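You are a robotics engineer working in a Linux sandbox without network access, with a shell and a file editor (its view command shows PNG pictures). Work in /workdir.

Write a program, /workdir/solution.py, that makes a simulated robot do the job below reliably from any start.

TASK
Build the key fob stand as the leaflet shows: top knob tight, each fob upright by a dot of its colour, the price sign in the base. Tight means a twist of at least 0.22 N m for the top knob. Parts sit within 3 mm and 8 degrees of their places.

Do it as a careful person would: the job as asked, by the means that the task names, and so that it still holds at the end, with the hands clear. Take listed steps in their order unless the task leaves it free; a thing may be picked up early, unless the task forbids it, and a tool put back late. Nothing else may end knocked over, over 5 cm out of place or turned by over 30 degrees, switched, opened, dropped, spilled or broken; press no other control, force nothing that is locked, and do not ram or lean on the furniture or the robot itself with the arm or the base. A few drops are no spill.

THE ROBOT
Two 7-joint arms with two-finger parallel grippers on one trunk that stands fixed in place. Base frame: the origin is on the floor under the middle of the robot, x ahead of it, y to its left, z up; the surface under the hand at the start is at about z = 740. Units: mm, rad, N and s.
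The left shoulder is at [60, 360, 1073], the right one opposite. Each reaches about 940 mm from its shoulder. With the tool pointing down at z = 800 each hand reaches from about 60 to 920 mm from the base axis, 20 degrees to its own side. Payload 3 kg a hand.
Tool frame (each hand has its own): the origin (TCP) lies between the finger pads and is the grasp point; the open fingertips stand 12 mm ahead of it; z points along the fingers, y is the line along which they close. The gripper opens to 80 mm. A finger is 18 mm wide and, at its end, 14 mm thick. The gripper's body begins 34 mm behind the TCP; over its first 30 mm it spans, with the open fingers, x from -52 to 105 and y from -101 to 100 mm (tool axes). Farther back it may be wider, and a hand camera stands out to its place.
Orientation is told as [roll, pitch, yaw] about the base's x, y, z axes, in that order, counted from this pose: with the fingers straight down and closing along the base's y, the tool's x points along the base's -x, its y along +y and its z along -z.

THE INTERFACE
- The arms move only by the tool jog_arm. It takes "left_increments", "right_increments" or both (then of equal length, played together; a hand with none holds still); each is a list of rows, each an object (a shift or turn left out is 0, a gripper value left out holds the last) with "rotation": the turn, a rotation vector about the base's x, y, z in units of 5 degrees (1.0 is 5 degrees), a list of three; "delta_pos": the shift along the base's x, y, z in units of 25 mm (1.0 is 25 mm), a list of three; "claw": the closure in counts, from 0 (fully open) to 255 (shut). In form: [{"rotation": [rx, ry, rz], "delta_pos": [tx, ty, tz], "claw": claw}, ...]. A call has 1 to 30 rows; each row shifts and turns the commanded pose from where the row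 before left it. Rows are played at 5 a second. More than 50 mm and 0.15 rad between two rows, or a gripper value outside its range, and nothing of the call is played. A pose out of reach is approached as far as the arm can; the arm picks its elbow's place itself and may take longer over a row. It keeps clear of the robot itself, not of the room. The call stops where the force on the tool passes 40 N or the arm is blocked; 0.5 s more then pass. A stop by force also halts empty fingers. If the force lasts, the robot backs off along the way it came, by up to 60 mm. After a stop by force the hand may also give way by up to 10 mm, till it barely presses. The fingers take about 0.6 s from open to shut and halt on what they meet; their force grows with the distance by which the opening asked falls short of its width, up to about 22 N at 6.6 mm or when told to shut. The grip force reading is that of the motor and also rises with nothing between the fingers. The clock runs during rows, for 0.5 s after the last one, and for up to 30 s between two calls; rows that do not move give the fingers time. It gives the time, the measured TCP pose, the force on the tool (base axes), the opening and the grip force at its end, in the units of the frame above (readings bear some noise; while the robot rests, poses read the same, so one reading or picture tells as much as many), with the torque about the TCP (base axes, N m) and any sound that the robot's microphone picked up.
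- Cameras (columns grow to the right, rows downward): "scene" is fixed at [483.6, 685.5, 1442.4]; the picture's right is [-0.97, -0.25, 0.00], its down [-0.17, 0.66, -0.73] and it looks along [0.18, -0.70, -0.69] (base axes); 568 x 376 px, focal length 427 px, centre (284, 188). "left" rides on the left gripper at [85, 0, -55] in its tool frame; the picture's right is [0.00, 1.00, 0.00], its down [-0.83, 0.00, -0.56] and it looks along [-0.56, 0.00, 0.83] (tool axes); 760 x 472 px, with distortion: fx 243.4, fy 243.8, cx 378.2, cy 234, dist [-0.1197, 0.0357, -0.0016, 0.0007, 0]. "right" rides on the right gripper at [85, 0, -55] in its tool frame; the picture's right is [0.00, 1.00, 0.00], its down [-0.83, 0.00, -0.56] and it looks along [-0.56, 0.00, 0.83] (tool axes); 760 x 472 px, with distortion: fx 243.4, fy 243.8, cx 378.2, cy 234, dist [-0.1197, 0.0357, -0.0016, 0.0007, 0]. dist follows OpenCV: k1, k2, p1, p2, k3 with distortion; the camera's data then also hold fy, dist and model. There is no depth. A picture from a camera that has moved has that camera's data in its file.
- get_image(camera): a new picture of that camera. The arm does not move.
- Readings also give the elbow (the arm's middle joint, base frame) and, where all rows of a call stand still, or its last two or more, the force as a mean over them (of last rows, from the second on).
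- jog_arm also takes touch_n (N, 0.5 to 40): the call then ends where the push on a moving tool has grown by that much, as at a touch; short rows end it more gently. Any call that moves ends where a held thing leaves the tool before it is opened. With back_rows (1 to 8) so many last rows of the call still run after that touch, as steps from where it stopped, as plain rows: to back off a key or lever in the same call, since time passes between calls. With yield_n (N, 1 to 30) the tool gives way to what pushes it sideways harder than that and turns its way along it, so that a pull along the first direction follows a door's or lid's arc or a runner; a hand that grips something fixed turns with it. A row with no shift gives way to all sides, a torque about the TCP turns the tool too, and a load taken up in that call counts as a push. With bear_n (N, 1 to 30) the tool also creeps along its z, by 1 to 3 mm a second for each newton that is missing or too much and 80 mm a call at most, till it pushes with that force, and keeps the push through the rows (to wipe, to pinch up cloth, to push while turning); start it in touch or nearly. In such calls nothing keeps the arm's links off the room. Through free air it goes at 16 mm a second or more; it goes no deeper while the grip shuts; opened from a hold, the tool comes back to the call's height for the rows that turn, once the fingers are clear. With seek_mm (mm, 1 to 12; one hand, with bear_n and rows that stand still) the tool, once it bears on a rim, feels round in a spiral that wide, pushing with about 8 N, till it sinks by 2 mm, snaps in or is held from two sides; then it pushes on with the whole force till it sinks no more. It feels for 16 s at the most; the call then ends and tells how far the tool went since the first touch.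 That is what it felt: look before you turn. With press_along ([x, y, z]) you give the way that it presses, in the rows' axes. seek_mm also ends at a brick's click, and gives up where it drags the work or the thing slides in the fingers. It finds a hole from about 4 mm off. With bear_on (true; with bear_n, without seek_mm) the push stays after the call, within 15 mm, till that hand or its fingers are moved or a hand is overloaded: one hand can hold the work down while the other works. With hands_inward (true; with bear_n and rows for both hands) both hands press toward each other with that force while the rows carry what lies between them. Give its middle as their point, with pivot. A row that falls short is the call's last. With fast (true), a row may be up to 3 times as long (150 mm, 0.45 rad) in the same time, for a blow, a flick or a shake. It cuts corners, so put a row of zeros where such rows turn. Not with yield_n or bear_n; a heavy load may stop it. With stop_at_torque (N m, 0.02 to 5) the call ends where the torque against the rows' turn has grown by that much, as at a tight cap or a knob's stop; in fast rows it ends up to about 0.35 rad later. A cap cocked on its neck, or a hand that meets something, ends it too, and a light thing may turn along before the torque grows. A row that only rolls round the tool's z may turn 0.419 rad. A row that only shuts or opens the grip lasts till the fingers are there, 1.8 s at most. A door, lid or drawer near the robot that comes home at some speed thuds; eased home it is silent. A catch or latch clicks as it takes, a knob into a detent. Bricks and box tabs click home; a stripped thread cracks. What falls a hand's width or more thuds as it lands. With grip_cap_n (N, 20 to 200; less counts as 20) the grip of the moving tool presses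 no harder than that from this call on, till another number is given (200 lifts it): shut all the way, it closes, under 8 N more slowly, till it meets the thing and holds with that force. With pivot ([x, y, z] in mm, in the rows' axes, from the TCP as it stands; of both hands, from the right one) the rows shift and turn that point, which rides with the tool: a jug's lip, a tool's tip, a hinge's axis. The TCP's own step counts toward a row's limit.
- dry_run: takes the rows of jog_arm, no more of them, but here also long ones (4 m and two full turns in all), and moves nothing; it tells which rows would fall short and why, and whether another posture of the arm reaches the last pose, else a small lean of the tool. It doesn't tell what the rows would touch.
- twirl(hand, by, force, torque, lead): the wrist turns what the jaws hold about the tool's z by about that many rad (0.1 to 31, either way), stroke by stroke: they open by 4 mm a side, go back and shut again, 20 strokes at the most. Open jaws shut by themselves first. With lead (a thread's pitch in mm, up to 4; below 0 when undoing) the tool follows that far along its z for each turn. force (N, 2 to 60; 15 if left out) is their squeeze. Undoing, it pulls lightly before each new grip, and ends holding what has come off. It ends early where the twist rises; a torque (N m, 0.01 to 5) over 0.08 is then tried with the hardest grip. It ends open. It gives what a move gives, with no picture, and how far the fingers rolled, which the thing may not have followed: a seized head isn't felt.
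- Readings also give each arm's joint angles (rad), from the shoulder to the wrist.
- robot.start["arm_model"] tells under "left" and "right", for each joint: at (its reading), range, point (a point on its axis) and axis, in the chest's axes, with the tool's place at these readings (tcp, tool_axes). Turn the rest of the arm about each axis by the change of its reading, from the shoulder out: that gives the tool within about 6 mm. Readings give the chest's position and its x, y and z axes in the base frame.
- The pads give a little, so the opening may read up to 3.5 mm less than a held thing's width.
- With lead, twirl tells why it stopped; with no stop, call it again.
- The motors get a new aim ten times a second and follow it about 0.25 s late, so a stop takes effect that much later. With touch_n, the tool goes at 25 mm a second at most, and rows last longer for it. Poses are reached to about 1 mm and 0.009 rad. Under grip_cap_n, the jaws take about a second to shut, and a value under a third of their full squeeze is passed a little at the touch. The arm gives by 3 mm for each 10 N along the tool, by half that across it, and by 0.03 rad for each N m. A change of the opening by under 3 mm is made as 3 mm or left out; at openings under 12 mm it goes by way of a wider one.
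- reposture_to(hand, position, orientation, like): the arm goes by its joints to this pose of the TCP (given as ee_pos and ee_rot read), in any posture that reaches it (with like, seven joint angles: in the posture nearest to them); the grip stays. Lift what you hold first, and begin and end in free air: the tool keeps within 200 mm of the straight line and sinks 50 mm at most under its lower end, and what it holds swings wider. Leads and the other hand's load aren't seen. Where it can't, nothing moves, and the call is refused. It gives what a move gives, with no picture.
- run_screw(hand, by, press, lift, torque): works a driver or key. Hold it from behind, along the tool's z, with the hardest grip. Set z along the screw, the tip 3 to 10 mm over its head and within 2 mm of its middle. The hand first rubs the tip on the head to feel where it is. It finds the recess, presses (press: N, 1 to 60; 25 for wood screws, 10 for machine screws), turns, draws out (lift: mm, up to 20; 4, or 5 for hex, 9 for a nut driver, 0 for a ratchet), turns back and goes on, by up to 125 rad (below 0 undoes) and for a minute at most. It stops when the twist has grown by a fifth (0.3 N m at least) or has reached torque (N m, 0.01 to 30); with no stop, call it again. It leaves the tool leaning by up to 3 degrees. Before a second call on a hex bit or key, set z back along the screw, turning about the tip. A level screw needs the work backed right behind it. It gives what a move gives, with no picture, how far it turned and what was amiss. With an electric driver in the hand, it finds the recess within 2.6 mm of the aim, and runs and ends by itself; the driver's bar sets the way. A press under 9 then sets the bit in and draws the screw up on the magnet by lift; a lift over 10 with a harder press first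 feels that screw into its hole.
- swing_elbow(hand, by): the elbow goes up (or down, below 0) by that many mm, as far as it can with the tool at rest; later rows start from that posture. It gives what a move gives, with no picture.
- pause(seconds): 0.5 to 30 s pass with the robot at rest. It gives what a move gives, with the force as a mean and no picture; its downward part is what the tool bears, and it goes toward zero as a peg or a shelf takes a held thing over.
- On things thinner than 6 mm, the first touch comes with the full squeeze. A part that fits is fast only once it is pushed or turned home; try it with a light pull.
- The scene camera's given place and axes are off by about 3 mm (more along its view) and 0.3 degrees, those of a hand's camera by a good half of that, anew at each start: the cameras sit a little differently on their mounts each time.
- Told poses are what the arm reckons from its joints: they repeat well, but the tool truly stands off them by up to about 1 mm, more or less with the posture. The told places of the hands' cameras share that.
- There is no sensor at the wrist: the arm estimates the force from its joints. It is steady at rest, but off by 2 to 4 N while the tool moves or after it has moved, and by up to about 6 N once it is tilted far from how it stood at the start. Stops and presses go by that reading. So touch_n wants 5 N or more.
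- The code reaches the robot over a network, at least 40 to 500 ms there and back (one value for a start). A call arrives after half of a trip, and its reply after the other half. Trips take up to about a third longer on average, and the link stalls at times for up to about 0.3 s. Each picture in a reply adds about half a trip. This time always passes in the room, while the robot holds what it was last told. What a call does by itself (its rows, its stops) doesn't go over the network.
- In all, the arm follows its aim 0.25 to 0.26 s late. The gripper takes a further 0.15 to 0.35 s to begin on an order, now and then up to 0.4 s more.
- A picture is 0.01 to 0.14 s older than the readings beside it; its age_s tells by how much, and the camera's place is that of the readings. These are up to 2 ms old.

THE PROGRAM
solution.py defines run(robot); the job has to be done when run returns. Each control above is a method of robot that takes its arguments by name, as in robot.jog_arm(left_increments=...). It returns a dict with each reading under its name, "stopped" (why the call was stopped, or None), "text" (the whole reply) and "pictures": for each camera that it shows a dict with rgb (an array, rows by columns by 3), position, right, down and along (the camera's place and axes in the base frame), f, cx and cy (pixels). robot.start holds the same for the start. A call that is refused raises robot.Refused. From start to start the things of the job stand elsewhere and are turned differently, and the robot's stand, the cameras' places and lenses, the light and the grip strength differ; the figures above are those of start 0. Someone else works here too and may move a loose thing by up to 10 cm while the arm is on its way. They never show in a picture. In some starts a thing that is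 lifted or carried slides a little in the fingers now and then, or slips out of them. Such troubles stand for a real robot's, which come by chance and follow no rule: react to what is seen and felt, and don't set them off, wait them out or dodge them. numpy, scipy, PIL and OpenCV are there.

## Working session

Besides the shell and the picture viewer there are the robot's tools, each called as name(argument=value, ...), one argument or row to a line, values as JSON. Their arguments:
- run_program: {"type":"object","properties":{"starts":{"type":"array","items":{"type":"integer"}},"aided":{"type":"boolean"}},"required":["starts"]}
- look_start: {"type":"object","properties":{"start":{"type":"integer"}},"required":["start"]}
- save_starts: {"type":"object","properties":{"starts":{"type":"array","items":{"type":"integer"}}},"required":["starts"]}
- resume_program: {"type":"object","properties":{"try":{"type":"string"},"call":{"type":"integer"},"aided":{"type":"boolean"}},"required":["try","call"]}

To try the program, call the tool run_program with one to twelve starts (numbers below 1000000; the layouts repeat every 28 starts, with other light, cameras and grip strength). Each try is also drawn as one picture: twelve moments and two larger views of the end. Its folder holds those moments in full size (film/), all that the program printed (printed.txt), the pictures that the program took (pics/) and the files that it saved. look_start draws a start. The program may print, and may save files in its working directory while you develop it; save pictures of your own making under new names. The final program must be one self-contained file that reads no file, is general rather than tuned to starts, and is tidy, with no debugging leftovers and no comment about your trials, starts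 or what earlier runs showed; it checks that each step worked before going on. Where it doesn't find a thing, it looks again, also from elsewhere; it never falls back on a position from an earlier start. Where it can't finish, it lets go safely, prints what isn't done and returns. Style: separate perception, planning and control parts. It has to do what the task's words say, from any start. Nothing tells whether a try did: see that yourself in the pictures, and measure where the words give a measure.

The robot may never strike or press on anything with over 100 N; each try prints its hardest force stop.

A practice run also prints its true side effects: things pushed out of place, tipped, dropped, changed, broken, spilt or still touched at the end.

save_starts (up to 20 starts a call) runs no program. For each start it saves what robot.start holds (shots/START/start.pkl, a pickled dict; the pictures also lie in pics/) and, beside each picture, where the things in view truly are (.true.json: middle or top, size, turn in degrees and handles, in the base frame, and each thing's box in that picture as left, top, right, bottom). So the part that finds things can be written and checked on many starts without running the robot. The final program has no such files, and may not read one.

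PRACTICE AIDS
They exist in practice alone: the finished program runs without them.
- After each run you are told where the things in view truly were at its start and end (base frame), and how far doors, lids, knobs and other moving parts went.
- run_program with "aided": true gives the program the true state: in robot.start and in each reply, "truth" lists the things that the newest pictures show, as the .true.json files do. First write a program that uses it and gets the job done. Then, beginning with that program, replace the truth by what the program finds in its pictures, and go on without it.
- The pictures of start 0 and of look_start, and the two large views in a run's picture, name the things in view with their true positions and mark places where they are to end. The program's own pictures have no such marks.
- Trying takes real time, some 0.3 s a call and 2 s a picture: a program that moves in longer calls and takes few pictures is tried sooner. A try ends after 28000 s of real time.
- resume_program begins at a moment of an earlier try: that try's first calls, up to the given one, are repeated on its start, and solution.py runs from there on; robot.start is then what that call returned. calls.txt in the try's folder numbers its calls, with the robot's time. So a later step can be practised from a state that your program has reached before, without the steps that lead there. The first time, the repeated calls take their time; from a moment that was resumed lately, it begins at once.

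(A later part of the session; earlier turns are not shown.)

View /workdir/runs/061_start219/film.png

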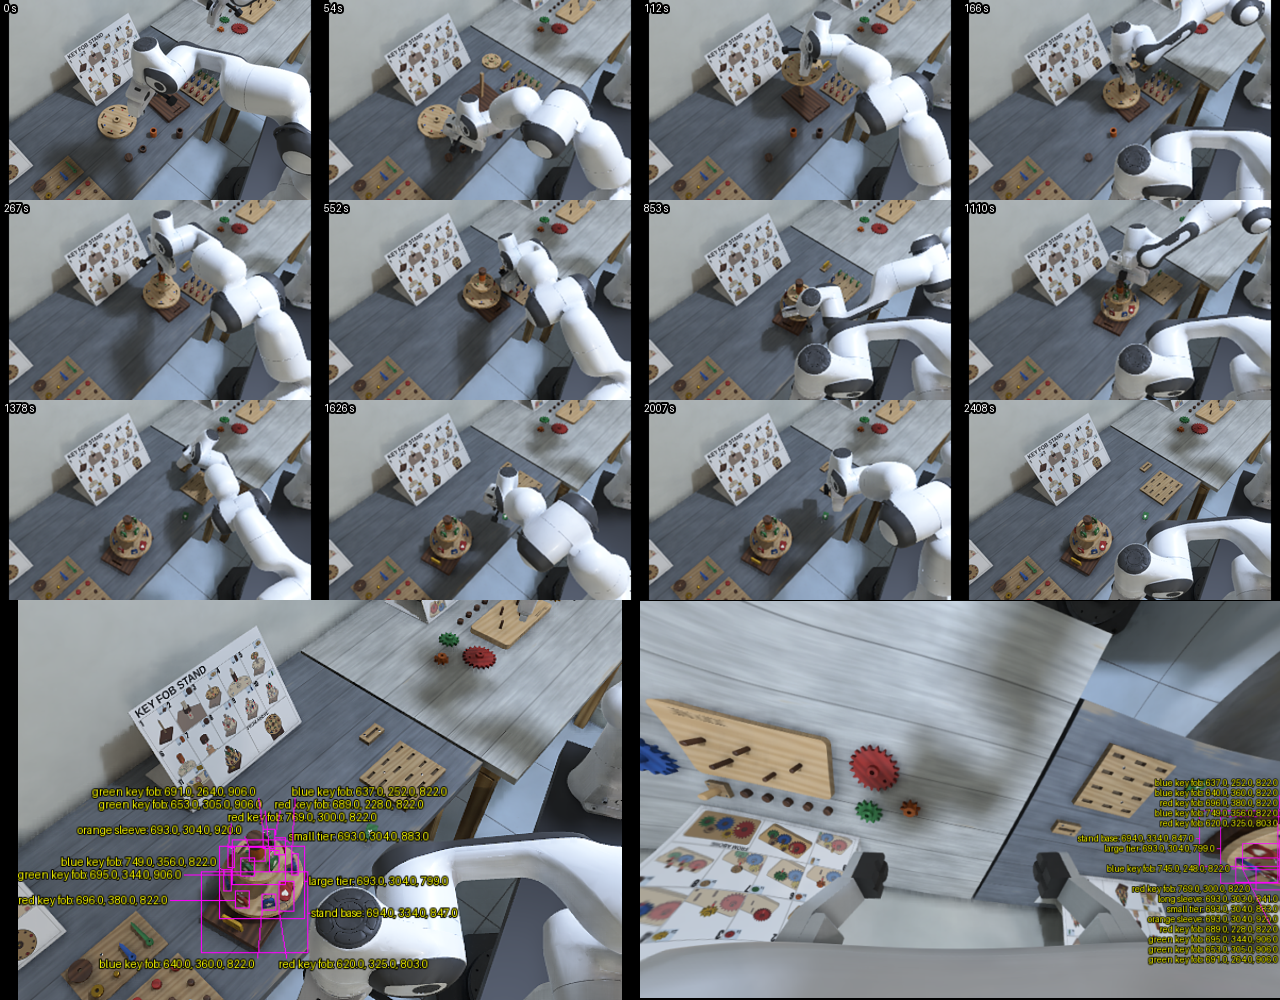

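```bash
cd /workdir && cat src/c_planning.py
```

```text
# =============================================================================
# Planning
# =============================================================================

TOOL_DOWN = np.diag([-1.0, 1.0, -1.0, 1.0])
FINGER_ROOM = 14.0      # the fingers open this much wider than what they take
UPRIGHT_REACH = 780.0   # from the shoulder, of an upright tool at the height of the knob
LOOSE_HEIGHT = 66.0     # an empty hand stays this high, as loose parts may have been moved
LIMB_RADIUS = 57.0      # room for the forearm around its middle
TIP_CLEARANCE = 0.5     # of the fingertips over what a thin part lies on
WARINESS, STAND_MOVE_COST, RELAY_COST, DEAD_END_COST = 8.0, 30.0, 25.0, 150.0
STAND_LIFT = 12.0
STAND_SWEEP = 165.0     # free radius that the base needs to turn about its post


def tool_pose(position, yaw=0.0, pitch=0.0):
    """With a positive pitch the hand leans so that its camera is on top."""
    return shift(*position) @ turn("z", yaw) @ turn("y", pitch) @ TOOL_DOWN


def tip_depth(pitch):
    """How far the fingertips reach below the TCP."""
    return 12 * abs(np.cos(np.radians(pitch))) + 9 * abs(np.sin(np.radians(pitch)))


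def lean_of(poses):
    """The shortest rotation from straight down to the way that the tool points."""
    pointing = poses[..., :3, 2]
    angle = np.arccos(np.clip(-pointing[..., 2:], -1, 1))
    return Rotation.from_rotvec(unit(np.cross(-UP, pointing)) * angle)


def at_least(pose, height):
    return raised(pose, max(height - pose[2, 3], 0))


def shell(body):
    """Points all over a body. None is under the table, though the body may have been measured a little too low."""
    return np.maximum(body.surface(12), (-np.inf, -np.inf, TABLE_Z))


def excess(value, start, scale):
    return (np.maximum(value - start, 0) / scale) ** 2


def ticks(first, second, spacing, below, above):
    """Evenly spaced values that take in the two given, and go on below and above them."""
    low, high = sorted((first, second))
    return np.r_[low - np.arange(below, 0, -spacing), np.linspace(low, high, int((high - low) / spacing) + 2),
                 high + np.arange(spacing, above + 1, spacing)]


def cheapest_way(costs, travel_costs, start, end):
    """The cheapest way from cell to cell of a grid; steps along its first two axes cost extra."""
    costs, travel_costs = np.float32(costs), np.float32(travel_costs)
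    to_go, news = np.full_like(costs, np.inf), 0.0
    to_go[end] = 0
    while news < to_go[start]:
        in_place = ndimage.minimum_filter(to_go, (1, 1, 3, 3))
        better = costs + np.minimum(in_place, ndimage.minimum_filter(in_place, (3, 3, 1, 1)) + travel_costs)
        news, to_go = better[better < to_go].min(initial=np.inf), np.minimum(to_go, better)
    steps = np.array(sorted(itertools.product((-1, 0, 1), repeat=4), key=np.count_nonzero))
    way = [start]
    while way[-1] != end:
        around = np.clip(way[-1] + steps, 0, np.array(costs.shape) - 1)
        way.append(tuple(around[np.argmin(to_go[tuple(around.T)] + travel_costs[way[-1]] * steps[:, :2].any(1))]))
    return np.array(way)


def thinned(spots, costs, count):
    """The cheapest spots that lie well apart."""
    chosen = []
    for spot in spots[np.argsort(costs)]:
        if len(chosen) < count and all(length(spot - other) > 45 for other in chosen):
            chosen.append(spot)
    return chosen


class Reach:
    """The posture that an arm takes for a tool pose with its elbow up, and ways between poses."""
    UPPER_ARM, FOREARM, FOREARM_KINK, WRIST_OFFSET, TOOL_LENGTH = 326.6, 392.8, np.radians(12.1), 88.0, 207.0

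    def __init__(self, shoulder):
        self.shoulder = shoulder
        self.easy_yaw = -45.0 * np.sign(shoulder[1])

    def posture(self, poses):
        """The strain of each pose (infinite where it is out of reach) and points along the forearm."""
        pointing = poses[:, :3, 2]
        flange = poses[:, :3, 3] - self.TOOL_LENGTH * pointing
        offset = ahead = lean_of(poses).apply(unit((flange - self.shoulder) * (1, 1, 0)))
        for _ in range(6):
            wrist = flange - self.WRIST_OFFSET * offset
            span = wrist - self.shoulder
            stretch = length(span)
            corner = (self.FOREARM ** 2 + stretch ** 2 - self.UPPER_ARM ** 2) / (2 * self.FOREARM * stretch)
            slope = np.arcsin(span[:, 2] / stretch) - np.arccos(np.clip(corner, -1, 1)) - self.FOREARM_KINK
            forearm = np.cos(slope)[:, None] * unit(span * (1, 1, 0)) + np.outer(np.sin(slope), UP)
            aside = forearm - (forearm * pointing).sum(1, keepdims=True) * pointing
            forward = (unit(aside) * ahead).sum(1)
            offset = unit(offset + unit(np.where(forward > -0.3, 1, -1)[:, None] * aside + 0.15 * ahead))
        camera_side = -poses[:, :3, 0]
        yaw = np.arctan2((np.cross(camera_side, offset) * pointing).sum(1), (camera_side * offset).sum(1))
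        roll = np.abs(wrap(np.degrees(yaw) - self.easy_yaw))
        spare = self.UPPER_ARM + self.FOREARM - stretch
        strain = (excess(-spare, -45, 25) + excess(roll, 90, 60)
                  + np.minimum(excess(-length(aside), -0.5, 0.2) + excess(-forward, -0.4, 0.4), 4))
        strain[(spare < 4) | (roll > 155) | (pointing[:, 2] > -0.4)] = np.inf
        inward = np.cross(pointing, offset) * np.sign(self.shoulder[1])     # the forearm bulges to this side
        limb = ([flange] + [wrist - back * forearm for back in range(0, 300, 40)]
                + [wrist - back * forearm + bulge * inward for back, bulge in ((0, 70), (60, 62), (120, 45))])
        return strain, np.stack(limb, 1)

    def coordinates(self, pose):
        """Position, lean and yaw; the yaw is counted so that the wrist's limit lies at its ends."""
        lean = lean_of(pose)
        easy = bearing(pose[:3, 3] - self.shoulder) + self.easy_yaw
        yaw = bearing(lean.inv().apply(-pose[:3, 0]))
        return np.r_[pose[:3, 3], lean.as_rotvec(degrees=True), easy + wrap(yaw - easy)]

    @staticmethod
    def pose(coordinates):
        return motion(coordinates[:6]) @ tool_pose((0, 0, 0), coordinates[6])

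    @staticmethod
    def swing(change):
        return length(change[3:6]) + abs(change[6])

    def between(self, start, end, stride, swing=7.5, eased=False):
        """Poses from one pose to another, at most `stride` mm and `swing` degrees apart."""
        first, change = self.coordinates(start), self.coordinates(end) - self.coordinates(start)
        count = max(length(change[:3]) / stride, self.swing(change) / swing)
        if count < 1e-3:
            return []
        speeds = np.ones(int(np.ceil(count)))
        if eased and count > 0.3:
            speeds = np.r_[0.2, 0.6, speeds[1:], 0.6, 0.2]
        steps = first + np.outer(np.cumsum(speeds) / speeds.sum(), change)
        return [self.pose(step) for step in steps]


class Terrain:
    """A height map of all that stands on the table."""

    def __init__(self, bodies, clutter):
        self.known, self.clutter, self._maps = [], list(clutter), {}
        for body in bodies:
            for points in (apply(body.pose, solid.surface(8)) for solid in body.solids if not solid.is_mark):
                self.known.append((outline(points), points[:, 2].max()))

    def heights(self, margin, cluttered):
        if (margin, cluttered) not in self._maps:
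            heights = np.full(np.diff(WORK_AREA)[::2].astype(int), TABLE_Z, np.float32)
            for corners, top in sorted(self.known + self.clutter * cluttered, key=lambda patch: patch[1]):
                cells = [np.int32(np.round(8 * (corners - WORK_AREA[::2])[:, ::-1]))]
                cv2.fillPoly(heights, cells, float(top), shift=3)
                if margin:
                    cv2.polylines(heights, cells, True, float(top), int(2 * margin), shift=3)
            self._maps[margin, cluttered] = heights
        return self._maps[margin, cluttered]

    def depth(self, points, margin, cluttered=True):
        """How deep each set of points sticks in things that are grown sideways by the margin."""
        heights = self.heights(margin, cluttered)
        rows, columns = (np.clip((points[..., axis] + (0.5 - WORK_AREA[2 * axis])).astype(int), 0, size - 1)
                         for axis, size in enumerate(heights.shape))
        return (heights[rows, columns] - points[..., 2]).max(-1)


@lru_cache
def hand_points(opening, spacing):
    return make_hand(opening).surface(spacing)


@dataclass(eq=False)
class Seat:
    """A place for a part on its host, or on the table."""
    host: Body
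    local: np.ndarray
    entry: float = 0.0      # this far above its seat the part begins to engage
    slides: bool = False    # on the post it may slide the rest of the way by itself
    steady: bool = True     # the part stays there as it is put
    cost: float = 0.0
    way_out: tuple = ()     # poses by which the open hand lets the part down from there

    def pose(self, above=0.0):
        """On a host it is upright, and in line with the point of entry."""
        if not self.host:
            return raised(self.local, above)
        return raised(levelled(self.host.pose @ self.local @ shift(z=self.entry)), above - self.entry)

    def holds(self, part):
        offset = part.pose[:3, 3] - self.pose()[:3, 3]
        return not part.tipped and length(offset[:2]) < 3 and -KNOB_THREAD - 3 < offset[2] < 3


@dataclass(eq=False)
class Hold:
    """A way for the fingers to hold a part."""
    pose: np.ndarray        # of the tool, in the part's frame
    width: float
    cost: float = 0.0
    final: bool = True      # it serves for setting the part in its seat
    shallow: bool = False   # the fingertips go down to what the part lies on
    room: float = FINGER_ROOM

    @property
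    def opening(self):
        return min(self.width + self.room, 80)


@dataclass
class Transfer:
    """One way for one arm to take a part to a seat."""
    cost: float
    side: str
    part: Body
    hold: Hold
    seat: Seat
    twin: np.ndarray        # the part's turn on its seat
    drop: float = 0.0       # how far above the seat it has to be let go

    @property
    def hides_seat(self):
        return "tier" in self.part.name and bool(self.seat.host)

    def pick_pose(self):
        return self.part.pose @ self.hold.pose

    def place_pose(self):
        return self.seat.pose(self.drop) @ self.twin @ self.hold.pose

    def ready_pose(self):
        """Where the tool holds the part just above its seat."""
        clearance = STUD_TOP - POST_TOP + 10 if self.seat.slides else 15
        return raised(self.place_pose(), self.seat.entry - self.drop + clearance)


class Tipping:
    """A tier pivots about its far edge: while low, with its rim on one finger; while steep, pinched by both."""
    PINCH_ANGLES = (38, 51, 64, 77, 90)

    def __init__(self, tier, heading, finger):
        self.tier, self.heading, self.finger, self.radius = tier, heading, finger, tier.radius

    def tier_pose(self, angle, push=12):
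        """The finger pushes the tier along a little, so as not to lose it."""
        ground = shift(*self.tier.middle[:2], self.tier.middle[2] - self.tier.height / 2) @ turn("z", self.heading)
        return ground @ shift(-self.radius - push) @ turn("y", -angle) @ shift(self.radius)

    def grip(self, depth, angle=90, opening=DISC_THICKNESS):
        """The rim lies this far up the lower finger, which meets the tier's axis at this angle."""
        return (shift(self.radius) @ turn("y", angle) @ tool_pose((0, 0, 0), -90 * self.finger)
                @ shift(0, -self.finger * opening / 2, depth - 12))

    def low_way(self):
        """From beside the tier to where the fingers can shut on it."""
        flat, low, play = np.degrees(np.arcsin(np.array([7, 19, 16]) / self.radius))
        steep = self.PINCH_ANGLES[0]
        stages = (flat, 23, -10), (flat, 23, 5), (low, 90 - steep, 12), (steep - play, 90 - steep, 12)
        return [self.tier_pose(angle, push) @ self.grip(7, angle + lean, 80) for angle, lean, push in stages]

    def steep_way(self):
        return [self.tier_pose(angle) @ self.grip(4) for angle in self.PINCH_ANGLES]

    def deep_hold(self, spin=np.eye(4)):
        return Hold(spin @ self.grip(24), DISC_THICKNESS, room=80)

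    def seat(self):
        return Seat(None, self.tier_pose(self.PINCH_ANGLES[0]), steady=False,
                    way_out=tuple(raised(pose, 3) for pose in self.low_way()[-2::-1]))


def twins(part):
    """The turns after which a part looks the same."""
    spins = [turn("z", angle) for angle in np.arange(0, 360, part.symmetry or 15)]
    return np.array(spins + [spin @ end_for_end(part) for spin in spins] * part.reversible)


def holds_for(part):
    """The holds for a part, leaving out their twins. One that has tipped over needs more of them."""
    width, point = part.grip_width, part.grip_height * UP
    pitches = (-24, -22, -27, -18, -45) if part.flat else (0, 15, 30, 38, 45, -15, -30)
    yaws = (0,) if part.flat else np.arange(0, part.symmetry or 15, 15)
    holds = [Hold(tool_pose(point, yaw, pitch), width, abs(pitch) / 150) for yaw in yaws for pitch in pitches]
    if not part.tipped or len(yaws) > 1:
        return holds
    if not part.reversible:
        holds += [replace(hold, pose=end_for_end(part) @ hold.pose, final=False) for hold in holds]
    half_thickness, side_top = part.solids[0].half[0], part.solids[0].frame[2, 3] + part.solids[0].half[2]

    def standoff(pitch):
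        return np.sign(pitch) * max(tip_depth(90 - pitch) + (TIP_CLEARANCE if part.flat else 4) - half_thickness, 0)

    for pitch, room in itertools.product((-40, *range(-135, -29, 15), *range(30, 136, 15)), (FINGER_ROOM, 6)):
        for height in (side_top - (2 if part.flat else 8), side_top / 2):
            final = -45 <= pitch < 0 and height != side_top / 2
            holds.append(Hold(tool_pose((standoff(pitch), 0, height), 0, pitch), width, 1 + 3 * (room < FINGER_ROOM),
                              final, part.flat, room))
    if part.flat:
        holds += [Hold(tool_pose(point, 0, pitch), width, 0.5, pitch == -35) for pitch in (-35, *range(-90, 91, 30))]
        holds += [Hold(tool_pose(side_top * 0.7 * UP, 90, pitch) @ shift(z=-10), 2 * half_thickness, 6, False)
                  for pitch in range(0, 360, 30)]
    lengthwise = shift(z=part.height / 2) @ turn("x", 90)
    pitches = (*range(-135, -44, 15), *range(45, 136, 15))
    return holds + [Hold(lengthwise @ tool_pose((standoff(pitch), 0, 0), 0, pitch), part.height, 5, False, part.flat)
                    for pitch in pitches if part.flat or abs(pitch) == 90]


def resting_attitudes(part, may_lie):
    """Attitudes in which to set a part down, and whether it stays so. From a steep one it falls flat."""
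    headings = np.arange(0, part.symmetry or 1, 15)
    attitudes = [] if part.flat else [(turn("z", heading), True) for heading in headings]
    if part.flat or may_lie and not part.symmetry:
        slants = [turn("z", 68 * side) if part.flat else turn("y", 20 * side) for side in (0, -1, 1)]
< truncated lines 317-538 >
...transfer.part, self.bench.host_of(transfer.part)
        seat = Seat(host, inverse(host.pose) @ part.pose, self.lift(part) - 6) if host else Seat(None, part.pose)
        return None if part.tipped else replace(transfer, seat=seat, twin=np.eye(4), drop=0.0)

    def way_down(self, side, part, hold):
        """The transfer that sets a held part down on a free spot nearby, in an attitude that suits the hold."""
        as_it_is = shift(*-np.r_[part.middle[:2], part.surface(4)[:, 2].min()]) @ part.pose
        seats = self.table_seats(part, resting_attitudes(part, True) + [(as_it_is, False)])
        if not seats:
            return None
        costs = self.rate_seats(part, hold, seats, self.terrain(part))[0][side]
        transfers = [Transfer(cost + 3 * (not seat.steady) + 2 * (tilt(seat.local) > 6), side, part, hold, seat, twin)
                     for seat, row in zip(seats, costs) for twin, cost in zip(twins(part), row) if np.isfinite(cost)]
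        for transfer in transfers:
            offset, spin = step_between(part.pose @ hold.pose, transfer.place_pose())
            transfer.cost += length(offset) / 150 + length(spin) / 90
        return min(transfers, key=lambda transfer: transfer.cost, default=None)

    def lift(self, part):
        """How far a part has to rise straight up to come free."""
        host = self.bench.host_of(part)
        return 6.0 + (max(Terrain([host], []).depth(part.pose[None, :3, 3], 3), 0) if host else 0.0)

    def headroom(self, side, poses, opening, margin):
        """How far the empty hand could sink from each pose and still keep the margin from all things."""
        terrain, swept = self.terrain(), placed(poses, hand_points(round(opening), 12))
        return -np.max([terrain.depth(swept, margin) + margin - 2, TABLE_Z + LOOSE_HEIGHT - swept[..., 2].min(1),
                        terrain.depth(self.reach[side].posture(poses)[1], 80, False) + 65], 0)

    def route(self, side, start, end, opening):
        """Corners of a way for the empty hand: up, across at the least safe height, and down."""
        way = np.array([start] + self.reach[side].between(start, end, 15, 6))
        height = (way[:, 2, 3] - self.headroom(side, way, opening, 14)).max()
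        return [at_least(start, height), at_least(end, height), end]

    def carry_route(self, transfer, start):
        """Poses, a row apart, that keep the part low and over bare table, where a fall does least harm."""
        part, reach, terrain = transfer.part, self.reach[transfer.side], self.terrain(transfer.part)
        first, last = reach.coordinates(start), reach.coordinates(transfer.ready_pose())
        xs, ys = (ticks(first[axis], last[axis], 20, 160, 160) for axis in (0, 1))
        zs = ticks(first[2], last[2], 15, 0, 210)
        attitudes = np.linspace(first[3:], last[3:], int(reach.swing(last - first) / 8) + 2)
        spots = np.stack(np.meshgrid(xs, ys, zs[0], indexing="ij"), -1).reshape(-1, 3)
        hand = hand_points(round(transfer.hold.width), 12)
        load = apply(inverse(part.pose @ transfer.hold.pose), part.surface(12))
        costs = []
        for attitude in (reach.pose(np.r_[0, 0, 0, angles]) for angles in attitudes):
            poses = np.array([attitude] * len(spots))
            poses[:, :3, 3] = spots
            strain, limb = reach.posture(poses)
            swept = placed(poses, np.vstack([hand - 4 * attitude[2, :3], load]))
            tight = np.maximum(terrain.depth(swept, 6, False) + 2,
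                               terrain.depth(limb, LIMB_RADIUS, False) + LIMB_RADIUS)
            easy = np.maximum(terrain.depth(swept, 25), terrain.depth(limb, 80, False) + 60)
            easy += np.clip(5 + easy / 5, 4, 12)
            costs.append(np.minimum(strain / 30, 300)[:, None]
                         + 300 * (zs - zs[0] < tight[:, None]) + 15 * (zs - zs[0] < easy[:, None]))
        falls = np.maximum(zs - first[2] + apply(start, load)[:, 2].min() - TABLE_Z, 0)
        costs = (np.array(costs) * (1 + falls / 300)).transpose(1, 2, 0).reshape(len(xs), len(ys), len(zs), -1)
        harm = self.harm(spots, terrain, part.solids[0].half[0]).reshape(len(xs), len(ys))
        risk = np.dstack([(0.5 + fall / 60) * (0.1 + ndimage.gaussian_filter(harm, 1.3 + fall / 80, mode="nearest"))
                          for fall in falls])[..., None].repeat(len(attitudes), 3)
        cells = [(*(np.abs(values - value).argmin() for values, value in zip((xs, ys, zs), end)), index)
                 for end, index in ((first, 0), (last, len(attitudes) - 1))]
        # A part that falls while it travels sideways is likelier to tip over; a flat one tips anyway.
        x, y, z, attitude = cheapest_way(costs + risk * (0.7 if part.flat else 0.15),
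                                         risk * (0.3 if part.flat else 0.85), *cells).T
        way = np.vstack([np.c_[xs[x], ys[y], zs[z], attitudes[attitude]], last])
        return [reach.pose(step) for step in ndimage.convolve1d(way, (0.25, 0.5, 0.25), 0, mode="nearest")]

    def harm(self, spots, terrain, radius):
        """How bad it is if a thing of that radius falls on each spot."""
        heights = terrain.depth(spots[:, None] * (1, 1, 0), round(radius) + 8) - TABLE_Z
        beyond = -np.array([cv2.pointPolygonTest(self.bench.table, tuple(spot[:2]), True) for spot in spots])
        return 0.25 * (heights > 0) + 1.0 * (heights > BASE_THICKNESS + 3) + np.clip((beyond - 10) / 15, 0, 4)

    def hover(self, pose, *openings):
        """The lowest pose straight above this one at which the hand is clear of everything."""
        hand = np.vstack([hand_points(round(opening), 6) for opening in openings])
        return raised(pose, np.clip(self.terrain().depth(apply(pose, hand), 12, False) + 8, 25, 70))

    def viewpoint(self, side, target, aside=0.0, back=110.0, above=120.0):
        """A pose from which that hand's camera looks down on the target; for a far one the hand leans."""
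        reach = self.reach[side]
        frame = shift(*target) @ turn("z", bearing(target - reach.shoulder))
        leans = np.arange(0, 46, 5)
        poses = np.array([frame @ turn("y", -lean) @ turn("z", aside) @ tool_pose((-back, 0, above)) for lean in leans])
        for _ in range(2):
            poses[:, 2, 3] -= np.minimum(self.headroom(side, poses, 80, 25), 0)
        return poses[np.argmin(reach.posture(poses)[0] + leans / 8)]

    def rack_side(self):
        return min(self.reach, key=lambda side: length(self.reach[side].shoulder - self.bench.rack.middle))

    def knob_in_reach(self):
        post = self.bench.base.middle
        return any(length((post - reach.shoulder)[:2]) < UPRIGHT_REACH for reach in self.reach.values())

    def knob_holds(self, goal, pitches=(0, -20, -30)):
        """Arms and holds for carrying the stand to the goal by its knob, the best first. It turns clockwise."""
        base, knob, rated = self.bench.base, self.bench.knob, []
        point = apply(knob.pose, knob.grip_height * UP)
        clockwise = wrap(bearing(base.pose[:3, 0]) - bearing(goal[:3, 0]) - 170) + 170
        for (side, reach), pitch in itertools.product(self.reach.items(), pitches):
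            pose = tool_pose(point, bearing(point - reach.shoulder) + reach.easy_yaw + clockwise / 2, pitch)
            hold = Hold(inverse(levelled(base.pose)) @ pose, knob.grip_width)
            ends = np.array([pose, goal @ hold.pose])
            cost = reach.posture(raised(ends, 30))[0].max() + np.max(self.wariness(side, ends))
            rated.append((cost - pitch / 8 + 0.2 * (side != self.rack_side()), side, hold))
        return [(side, hold) for cost, side, hold in sorted(rated, key=lambda one: one[0]) if cost < WARINESS]

    def post_holds(self, goal):
        """Arms and holds for carrying the base to the goal by its post, the best first."""
        base = self.bench.base
        grips = np.array([tool_pose(base.grip_height * UP, yaw, pitch)
                          for yaw in range(0, 360, 90) for pitch in range(-45, 50, 15)])
        terrain = Terrain([body for body in self.bench.bodies if body is not base], self.bench.clutter)
        here, there = (self.rate(pose @ grips, 28, terrain) for pose in (base.pose, goal))
        rated = [(cost, side, Hold(grip, base.grip_width))
                 for side in here for cost, grip in zip(here[side] + there[side], grips)]
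        return [(side, hold) for cost, side, hold in sorted(rated, key=lambda one: one[0]) if np.isfinite(cost)]

    def free_spots(self, spots, terrain, room, inset):
        """Which spots have this free radius and lie this far within the table."""
        inside = np.array([cv2.pointPolygonTest(self.bench.table, tuple(spot), True) for spot in spots])
        return (inside > inset) & (terrain.depth(np.c_[spots, np.full(len(spots), TABLE_Z)][:, None], room) <= 0)

    def table_seats(self, part, attitudes):
        """Free places for the part on the table; roomy ones that both arms reach are best."""
        terrain = self.terrain(part)
        spots = np.mgrid[slice(*WORK_AREA[:2], 10), slice(*WORK_AREA[2:], 10)].reshape(2, -1).T
        spots = spots[self.free_spots(spots, terrain, part.radius + 15, min(part.radius, 40))]
        costs = np.max([length(spots - reach.shoulder[:2]) for reach in self.reach.values()], 0)
        for room in (75, 110):
            costs -= 60 * self.free_spots(spots, terrain, room, 40)
        return [Seat(None, shift(*spot, TABLE_Z) @ attitude, steady=steady)
                for spot in thinned(spots, costs, 8) for attitude, steady in attitudes]

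    def stand_spots(self, room, inset=110):
        """Spots for the post that have this free radius and a free way to them, the handiest first."""
        base, terrain = self.bench.base, self.terrain(self.bench.base)
        here = base.pose[:2, 3]
        spots = here + np.mgrid[-250:251:10, -300:301:10].reshape(2, -1).T
        inset = min(inset, cv2.pointPolygonTest(self.bench.table, tuple(here), True) - 1)
        spots = spots[self.free_spots(spots, terrain, room, inset)]
        ways = np.array([shift(*(spot - here)) for spot in spots]).reshape(-1, 4, 4)
        points = np.vstack([shell(body) for body in base.family() if body.pose[2, 3] < TABLE_Z + 50])
        points = points[terrain.depth(points[:, None], 3) < 4]      # not those over which a fallen part leans
        free = terrain.depth(placed(ways, points), 10) < 4
        for share in np.linspace(0.1, 0.9, 9):
            free &= terrain.depth(placed(np.eye(4) + share * (ways - np.eye(4)), points), 3) < 4
        spots = spots[free]
        distances = {side: length(spots - reach.shoulder[:2]) for side, reach in self.reach.items()}
        costs = (2 * excess(np.minimum(*distances.values()), UPRIGHT_REACH - 28, 25) + length(spots - here) / 150
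                 + excess(distances[self.rack_side()], 700, 120))
        return thinned(spots, costs, 24)

    def assembly_cost(self, parts):
        """What it would take to put these parts on the post where it stands now."""
        starts, total = [part.pose for part in parts], 0.0
        for part in parts:
            seat = stack_seat(self.bench, part)
            costs = [transfer.cost for transfer in self.transfers(part, [seat])]
            total += min(costs or [RELAY_COST + self.pick_cost(part), DEAD_END_COST])
            part.move_to(seat.pose())
        for part, start in zip(parts, starts):
            part.move_to(start)
        return total + (not self.knob_in_reach()) * (10 if len(parts) > 2 else 2 * DEAD_END_COST)

    def better_spot(self, parts):
        """A spot to which the base should go before these parts are put on its post, or None."""
        base, start = self.bench.base, self.bench.base.pose
        easy = any(transfer.cost < 5 for transfer in self.transfers(parts[0], [stack_seat(self.bench, parts[0])]))
        if len(parts) < 2 or easy and (len(parts) > 2 or self.knob_in_reach()):
            return None
        best, least = None, self.assembly_cost(parts) - 2
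        for count, spot in enumerate(self.stand_spots(0)):
            if count >= 8 and least < DEAD_END_COST - 2:
                break
            base.move_to(shift(*(spot - start[:2, 3])) @ start)
            cost = self.assembly_cost(parts)
            if cost < least and self.post_holds(start):
                best, least = spot, cost
        base.move_to(start)
        return best

    def stand_goal(self, part, groups):
        """A pose for the stand at which this part, and most of those after it, can go to their seats; or None."""
        base, start = self.bench.base, self.bench.base.pose
        spots = sorted(self.stand_spots(STAND_SWEEP),
                       key=lambda spot: not self.knob_holds(shift(*(spot - start[:2, 3])) @ start, (0,)))
        moves = [(spot, self.stand_turn(spot, groups)) for spot in spots[:1] if not part.tipped]
        moves += [(spot, angle) for spot in spots[:3] for angle in range(0, 286, 40)]
        moves += [(spot, 0) for spot in self.stand_spots(0)]
        best, least = None, self.outlook(part, groups[0]) - 1
        if least > DEAD_END_COST - 2:
            moves += [(spot, 0) for spot in self.stand_spots(0, 60)]
        goals = [shift(*spot, TABLE_Z) @ turn("z", bearing(start[:3, 0]) - angle) for spot, angle in moves]
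        for goal in list(filter(self.knob_holds, goals)):
            base.move_to(goal)
            cost = self.outlook(part, groups[0])
            if cost < least:
                best, least = base.pose, cost
                if cost < STAND_MOVE_COST and not part.tipped:
                    break
        base.move_to(start)
        return best

    def stand_turn(self, spot, groups):
        """The clockwise turn at that spot that brings most of the next seats within easy reach."""
        base = self.bench.base
        side = self.rack_side()
        start, grip, best = base.pose, tool_pose(self.bench.fobs[0].grip_height * UP, 180, -24), []
        for angle in range(0, 286, 15):
            base.move_to(shift(*spot, TABLE_Z) @ turn("z", bearing(start[:3, 0]) - angle))
            terrain, gain = self.terrain(), -angle / 720
            for seats in groups:
                places = [seat.pose()[:3, 3] for seat in seats]
                poses = np.array([shift(*place) @ turn("z", bearing(place - base.middle)) @ grip for place in places])
                strain, limb = self.reach[side].posture(poses)
                easy = (strain < 4.5) & (terrain.depth(limb, LIMB_RADIUS, False) < -LIMB_RADIUS - 2)
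                easy &= np.isfinite(self.reach[side].posture(shift(*12 * unit(base.middle - self.reach[side].shoulder))
                                                             @ poses)[0])
                gain += (1 - strain[easy] / 20).sum()
                if not easy.all():
                    break
            best.append((gain, angle))
        base.move_to(start)
        return max(best)[1]
```

```bash
cd /workdir && cat dev/w.py; grep -n "red fob\|shift_stand" runs/061_start219/log.txt | cut -c1-190
```

```text
import sys,pickle,json,glob,time,numpy as np,cv2
np.set_printoptions(precision=2,suppress=True,linewidth=200)
for _f in sorted(glob.glob('/workdir/src/*.py')): exec(compile(open(_f).read(),_f,'exec'),globals())
def save(n,rgb): cv2.imwrite('/workdir/tmp/'+n,np.ascontiguousarray(np.asarray(rgb)[...,::-1]))
def gam(im,g=0.7): return (255*(np.clip(im,0,255)/255.)**g).astype(np.uint8)
M3={'left':[-1.84,.76,-4.37,-2.02,.5,.54],'right':[-1.11,1.66,4.73,.04,.29,-2.67]}
def tool(l):
    T=np.eye(4); T[:3,:3]=l['R']; T[:3,3]=l['p']; return T
def view3(l,tone=(4.6,-.06,-.1)):
    v=View(l['pic'],make_hand(l['w'],tool(l)),np.zeros(3),np.array(tone,np.float32)); m=np.array(M3[l['side']])
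    v.origin=v.origin+v.axes.T@m[:3]; v.axes=Rotation.from_rotvec(m[3:]/1000).as_matrix().T@v.axes; return v
def overlay(v,bodies,others=(),z=3,size=None,allv=False):
    if allv: P=np.vstack([apply(b.pose,s.edges(1.5,apply(inverse(b.pose),v.origin))[0]) for b in bodies for s in b.solids])
    else: P=visible_edges(v,bodies,Scene(list(bodies)+[o for o in others if o not in bodies]+[v.hand]))[0]
    uv=v.project(P); uv=uv[v.shows(uv)]
    c=(uv.min(0)+uv.max(0))/2 if len(uv) else np.array([380,236.])
    if size: z=min(8,size/(np.ptp(uv,axis=0).max()+20)) if len(uv) else 1; w=h=size
    else: w,h=(int(k*z) for k in v.rgb.shape[1::-1]); c=np.array(v.rgb.shape[1::-1])/2
    A=np.array([[z,0,w/2-z*c[0]],[0,z,h/2-z*c[1]]])
    im=gam(cv2.warpAffine(v.rgb,A,(w,h),flags=cv2.INTER_CUBIC),0.6)
    for p in uv*z+A[:,2]: cv2.circle(im,(int(round(p[0])),int(round(p[1]))),1,(255,255,0),-1)
    return im
def grid(ims,n):
    ims=list(ims)+[np.zeros_like(ims[0])]*(-len(ims)%n)
    return np.vstack([np.hstack(ims[k:k+n]) for k in range(0,len(ims),n)])
def truth(layout):
    T={}
    for c in ('scene','left','right'):
        for t in json.load(open(f'/workdir/shots/{layout%28}/pics/000_{c}.true.json'))['things']:
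            l=T.setdefault(t['name'],[])
            if not any(np.allclose(t['centre'],o['centre'],atol=2) for o in l): l.append(t)
    return T
def at(x,y,yaw=0,z=740): return shift(x,y,z)@turn('z',yaw)
def show(T): return np.r_[T[:3,3],Rotation.from_matrix(T[:3,:3]).as_euler('xyz',degrees=True)]
def survey(s):
    S=pickle.load(open(f'/workdir/data/survey{s}.pkl','rb')); st=pickle.load(open(f'/workdir/shots/{s%28}/start.pkl','rb')); V=[]
    for side in ('left','right'):
        c=Camera(st['pictures'][side],tool(dict(p=st[side+'_ee_pos'],R=Rotation.from_euler('xyz',st[side+'_ee_rot']).as_matrix()@np.diag([-1.,1,-1]))))
        sh=[(l['pic'],l['w']) for l in S if l['side']==side]; c.calibrate(sh); V+=[c.view(*x) for x in sh]
    return V
def kit(): return [make_base(),make_rack(),make_tier('large tier',190),make_tier('small tier',112),make_holder(),make_sleeve('orange sleeve','orange',44),make_sleeve('long sleeve','walnut',54),make_sleeve('short sleeve','walnut',20),make_knob()]
def render(v,bodies):
    px=np.stack(np.meshgrid(np.arange(760),np.arange(472)),-1)
    flat=cv2.undistortPointsIter(((px-v.centre)/v.focal).reshape(-1,1,2),np.eye(3),v.distortion,None,None,(3,30,1e-7))
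    d,c=Scene(bodies).cast(v.origin,unit(np.c_[flat[:,0],np.ones(len(flat))])@v.axes); return d.reshape(472,760),c.reshape(472,760)
def world(s):
    P=pickle.load(open(f'/workdir/data/poses{s}.pkl','rb')); K=kit()
    for b in K: b.move_to(P[b.name])
    return K
SH={'left':np.array([60,360,1073.]),'right':np.array([60,-360,1073.])}
def ang(T): return Rotation.from_matrix((T@TOOL_DOWN)[:3,:3]).as_euler('xyz',degrees=True).round().astype(int)[1:]
def desc(t): return f"{t.side[0]} c{t.cost:.1f} {ang(t.pick_pose())}>{ang(t.place_pose(0))[1]} d{t.drop:.0f}"
class Run:
    def __init__(s,name):
        s.dir=sorted(glob.glob(f'/workdir/runs/*{name}'))[-1]; s.d=pickle.load(open(s.dir+'/states.pkl','rb'))
        s.files=[f for f in sorted(glob.glob(s.dir+"/pics/*.png"),key=lambda f:(int(f.split("/")[-1].split("_")[0]),f)) if not f.split('/')[-1].startswith('000')]
        s.files=s.files[len(s.files)-len(s.d['states']):]
    def view(s,k):
        st=s.d['states'][k-1]; pic=dict(st['cam'],rgb=cv2.imread(s.files[k-1])[...,::-1]); c=Camera.__new__(Camera)
        c.to_tool,c.mount_error,c.table_tone=s.d['end']['cams'][st['side']]; return c.view(pic,st['arms'][st['side']][1])
    def bench(s,k=None):
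        st=s.d['states'][k-1] if k else s.d['end']; b=Bench(); b.clutter,b.table=s.d['clutter'],s.d['table']
        for x,p,h in zip(b.bodies,st['poses'],st['hosts']): x.pose=p; b.set_host(x,None if h is None else b.bodies[h])
        return b
def crop(v,P,size=300,mm=130):
    c=v.project(np.array(P,float)); z=size/(mm*v.focal[0]/length(np.array(P)-v.origin)); A=np.array([[z,0,size/2-z*c[0]],[0,z,size/2-z*c[1]]])
    return gam(cv2.warpAffine(v.rgb,A,(size,size),flags=cv2.INTER_CUBIC),0.6)
218: 162   491  = choose -> T(right red fob c11.7 pick[487.6 -81.3 783.   -0.  -24.  -14.7] place[660.3 -67.9 826.9   0.  -24.   69.7] drop0)
223: 165   499  fit refine red fob pic 32 [487.9 -81.2 743.2   0.1   0.1 -15.8] d [ 0.16 -0.04 -0.29 -0.    0.   -1.01] sup 0.76 pres 0.95
233: 171   512  fit grip_seen red fob pic 33 [660.  -67.5 814.8   0.2   0.   69.9] d [-0.33 -0.15  0.65  0.04  0.12  0.04] sup 0.85 pres 
234: 171   512  fit grip_seen red fob pic 33 [660.2 -66.8 814.4   0.1   0.4  70. ] d [-1.13 -0.17  0.17  0.12 -0.26  0.16] sup 0.86 pres 
249: 183   529  fit sits red fob pic 34 [660.2 -66.8 785.3  -0.2   0.6  69.8] d [ 0.22  0.89 -2.39 -0.57  0.05  0.05] sup 0.90 pres 0.91
252: 188   542  = choose -> T(left red fob c9.8 pick[526.5 -91.4 782.4  -0.1 -24.1 165.2] place[ 712.7   74.9  826.3    0.   -24.  -110.3] drop0)
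258: 192   553  fit refine red fob pic 35 [526.9 -91.4 743.5   0.1  -0.  -15. ] d [-0.13 -0.39  0.15 -0.   -0.    0.04] sup 0.48 pres 0.49
268: 198   569  fit grip_seen red fob pic 36 [712.4  73.9 815.4   0.4   0.2  69.5] d [-0.98 -0.1   1.58  0.09  0.39  0.03] sup 0.87 pres 
269: 198   569  fit grip_seen red fob pic 36 [711.6  72.  814.6   0.3   4.6  69.5] d [-3.1  -0.09  0.77  0.06  4.76  0.04] sup 0.88 pres 
278: 205   580  fit sits red fob pic 37 [713.3  73.8 785.8   0.1  -0.3  69.2] d [ 0.13 -0.47 -1.73  0.33 -0.06 -0.4 ] sup 0.90 pres 0.92
280: 209   586  = choose -> T(right red fob c11.6 pick[ 565.6 -101.5  782.4    0.2  -24.   -15.1] place[615.5  29.5 826.6   0.  -24.  -20.4] drop0)
284: 211   592  fit refine red fob pic 38 [ 565.3 -101.2  742.8    0.1   -0.2  -14.8] d [ 0.61 -0.05 -0.4   0.    0.   -0.25] sup 0.71 pres 0.91
294: 217   604  fit grip_seen red fob pic 39 [615.5  28.9 815.5  -0.2  -0.1 -20.3] d [-0.37 -0.28  1.04 -0.01  0.14  0.03] sup 0.88 pres 
295: 217   604  fit grip_seen red fob pic 39 [615.9  28.7 815.4  -0.2  -0.7 -20.2] d [-0.77 -0.28  0.93  0.01  0.77  0.07] sup 0.88 pres 
310: 229   621  fit sits red fob pic 40 [616.6  29.6 785.2  -0.2   0.6 -20. ] d [ 0.86 -0.3  -2.25  0.01  0.63  0.42] sup 0.89 pres 0.95
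313: 229   621  = stand_goal red fob -> [666.9  73.8 740.    0.    0.  -95.5]
314: 230   621  > shift_stand right H([  0.4  -0.2 219. ] z[ 0.  0. -1.] w36+14) [666.9  73.8 740.    0.    0.  -95.5]
334: 247   655  = choose -> T(right red fob c9.0 pick[ 603.3 -111.2  782.3   -0.1  -26.8  165.5] place[663.   -4.3 826.4   0.  -27.   86.2] drop0)
339: 250   665  fit refine red fob pic 43 [ 602.4 -111.6  742.5   -0.    -0.1  -14.8] d [-0.18  0.13 -0.58 -0.   -0.   -0.14] sup 0.85 pres 0.88
349: 256   678  fit grip_seen red fob pic 44 [662.5  -4.  815.4   0.4  -0.3 -94.1] d [-0.45  0.3   0.38  0.25  0.17 -0.01] sup 0.85 pres 
350: 256   678  fit grip_seen red fob pic 44 [662.5  -3.8 815.4   0.3   0.  -94.1] d [-0.68  0.3   0.38  0.17  0.5  -0.03] sup 0.83 pres 
359: 263   690  fit sits red fob pic 45 [662.3  -3.2 785.6   0.2  -0.3 -94. ] d [-0.05  0.7  -1.52 -0.3  -0.18 -0.16] sup 0.91 pres 0.90
721: 541  1188  > shift_stand left H([ -0.7  -0.7 219. ] z[ 0.  0. -1.] w36+14) [694.  302.9 740.    0.    0.  -92.3]
```

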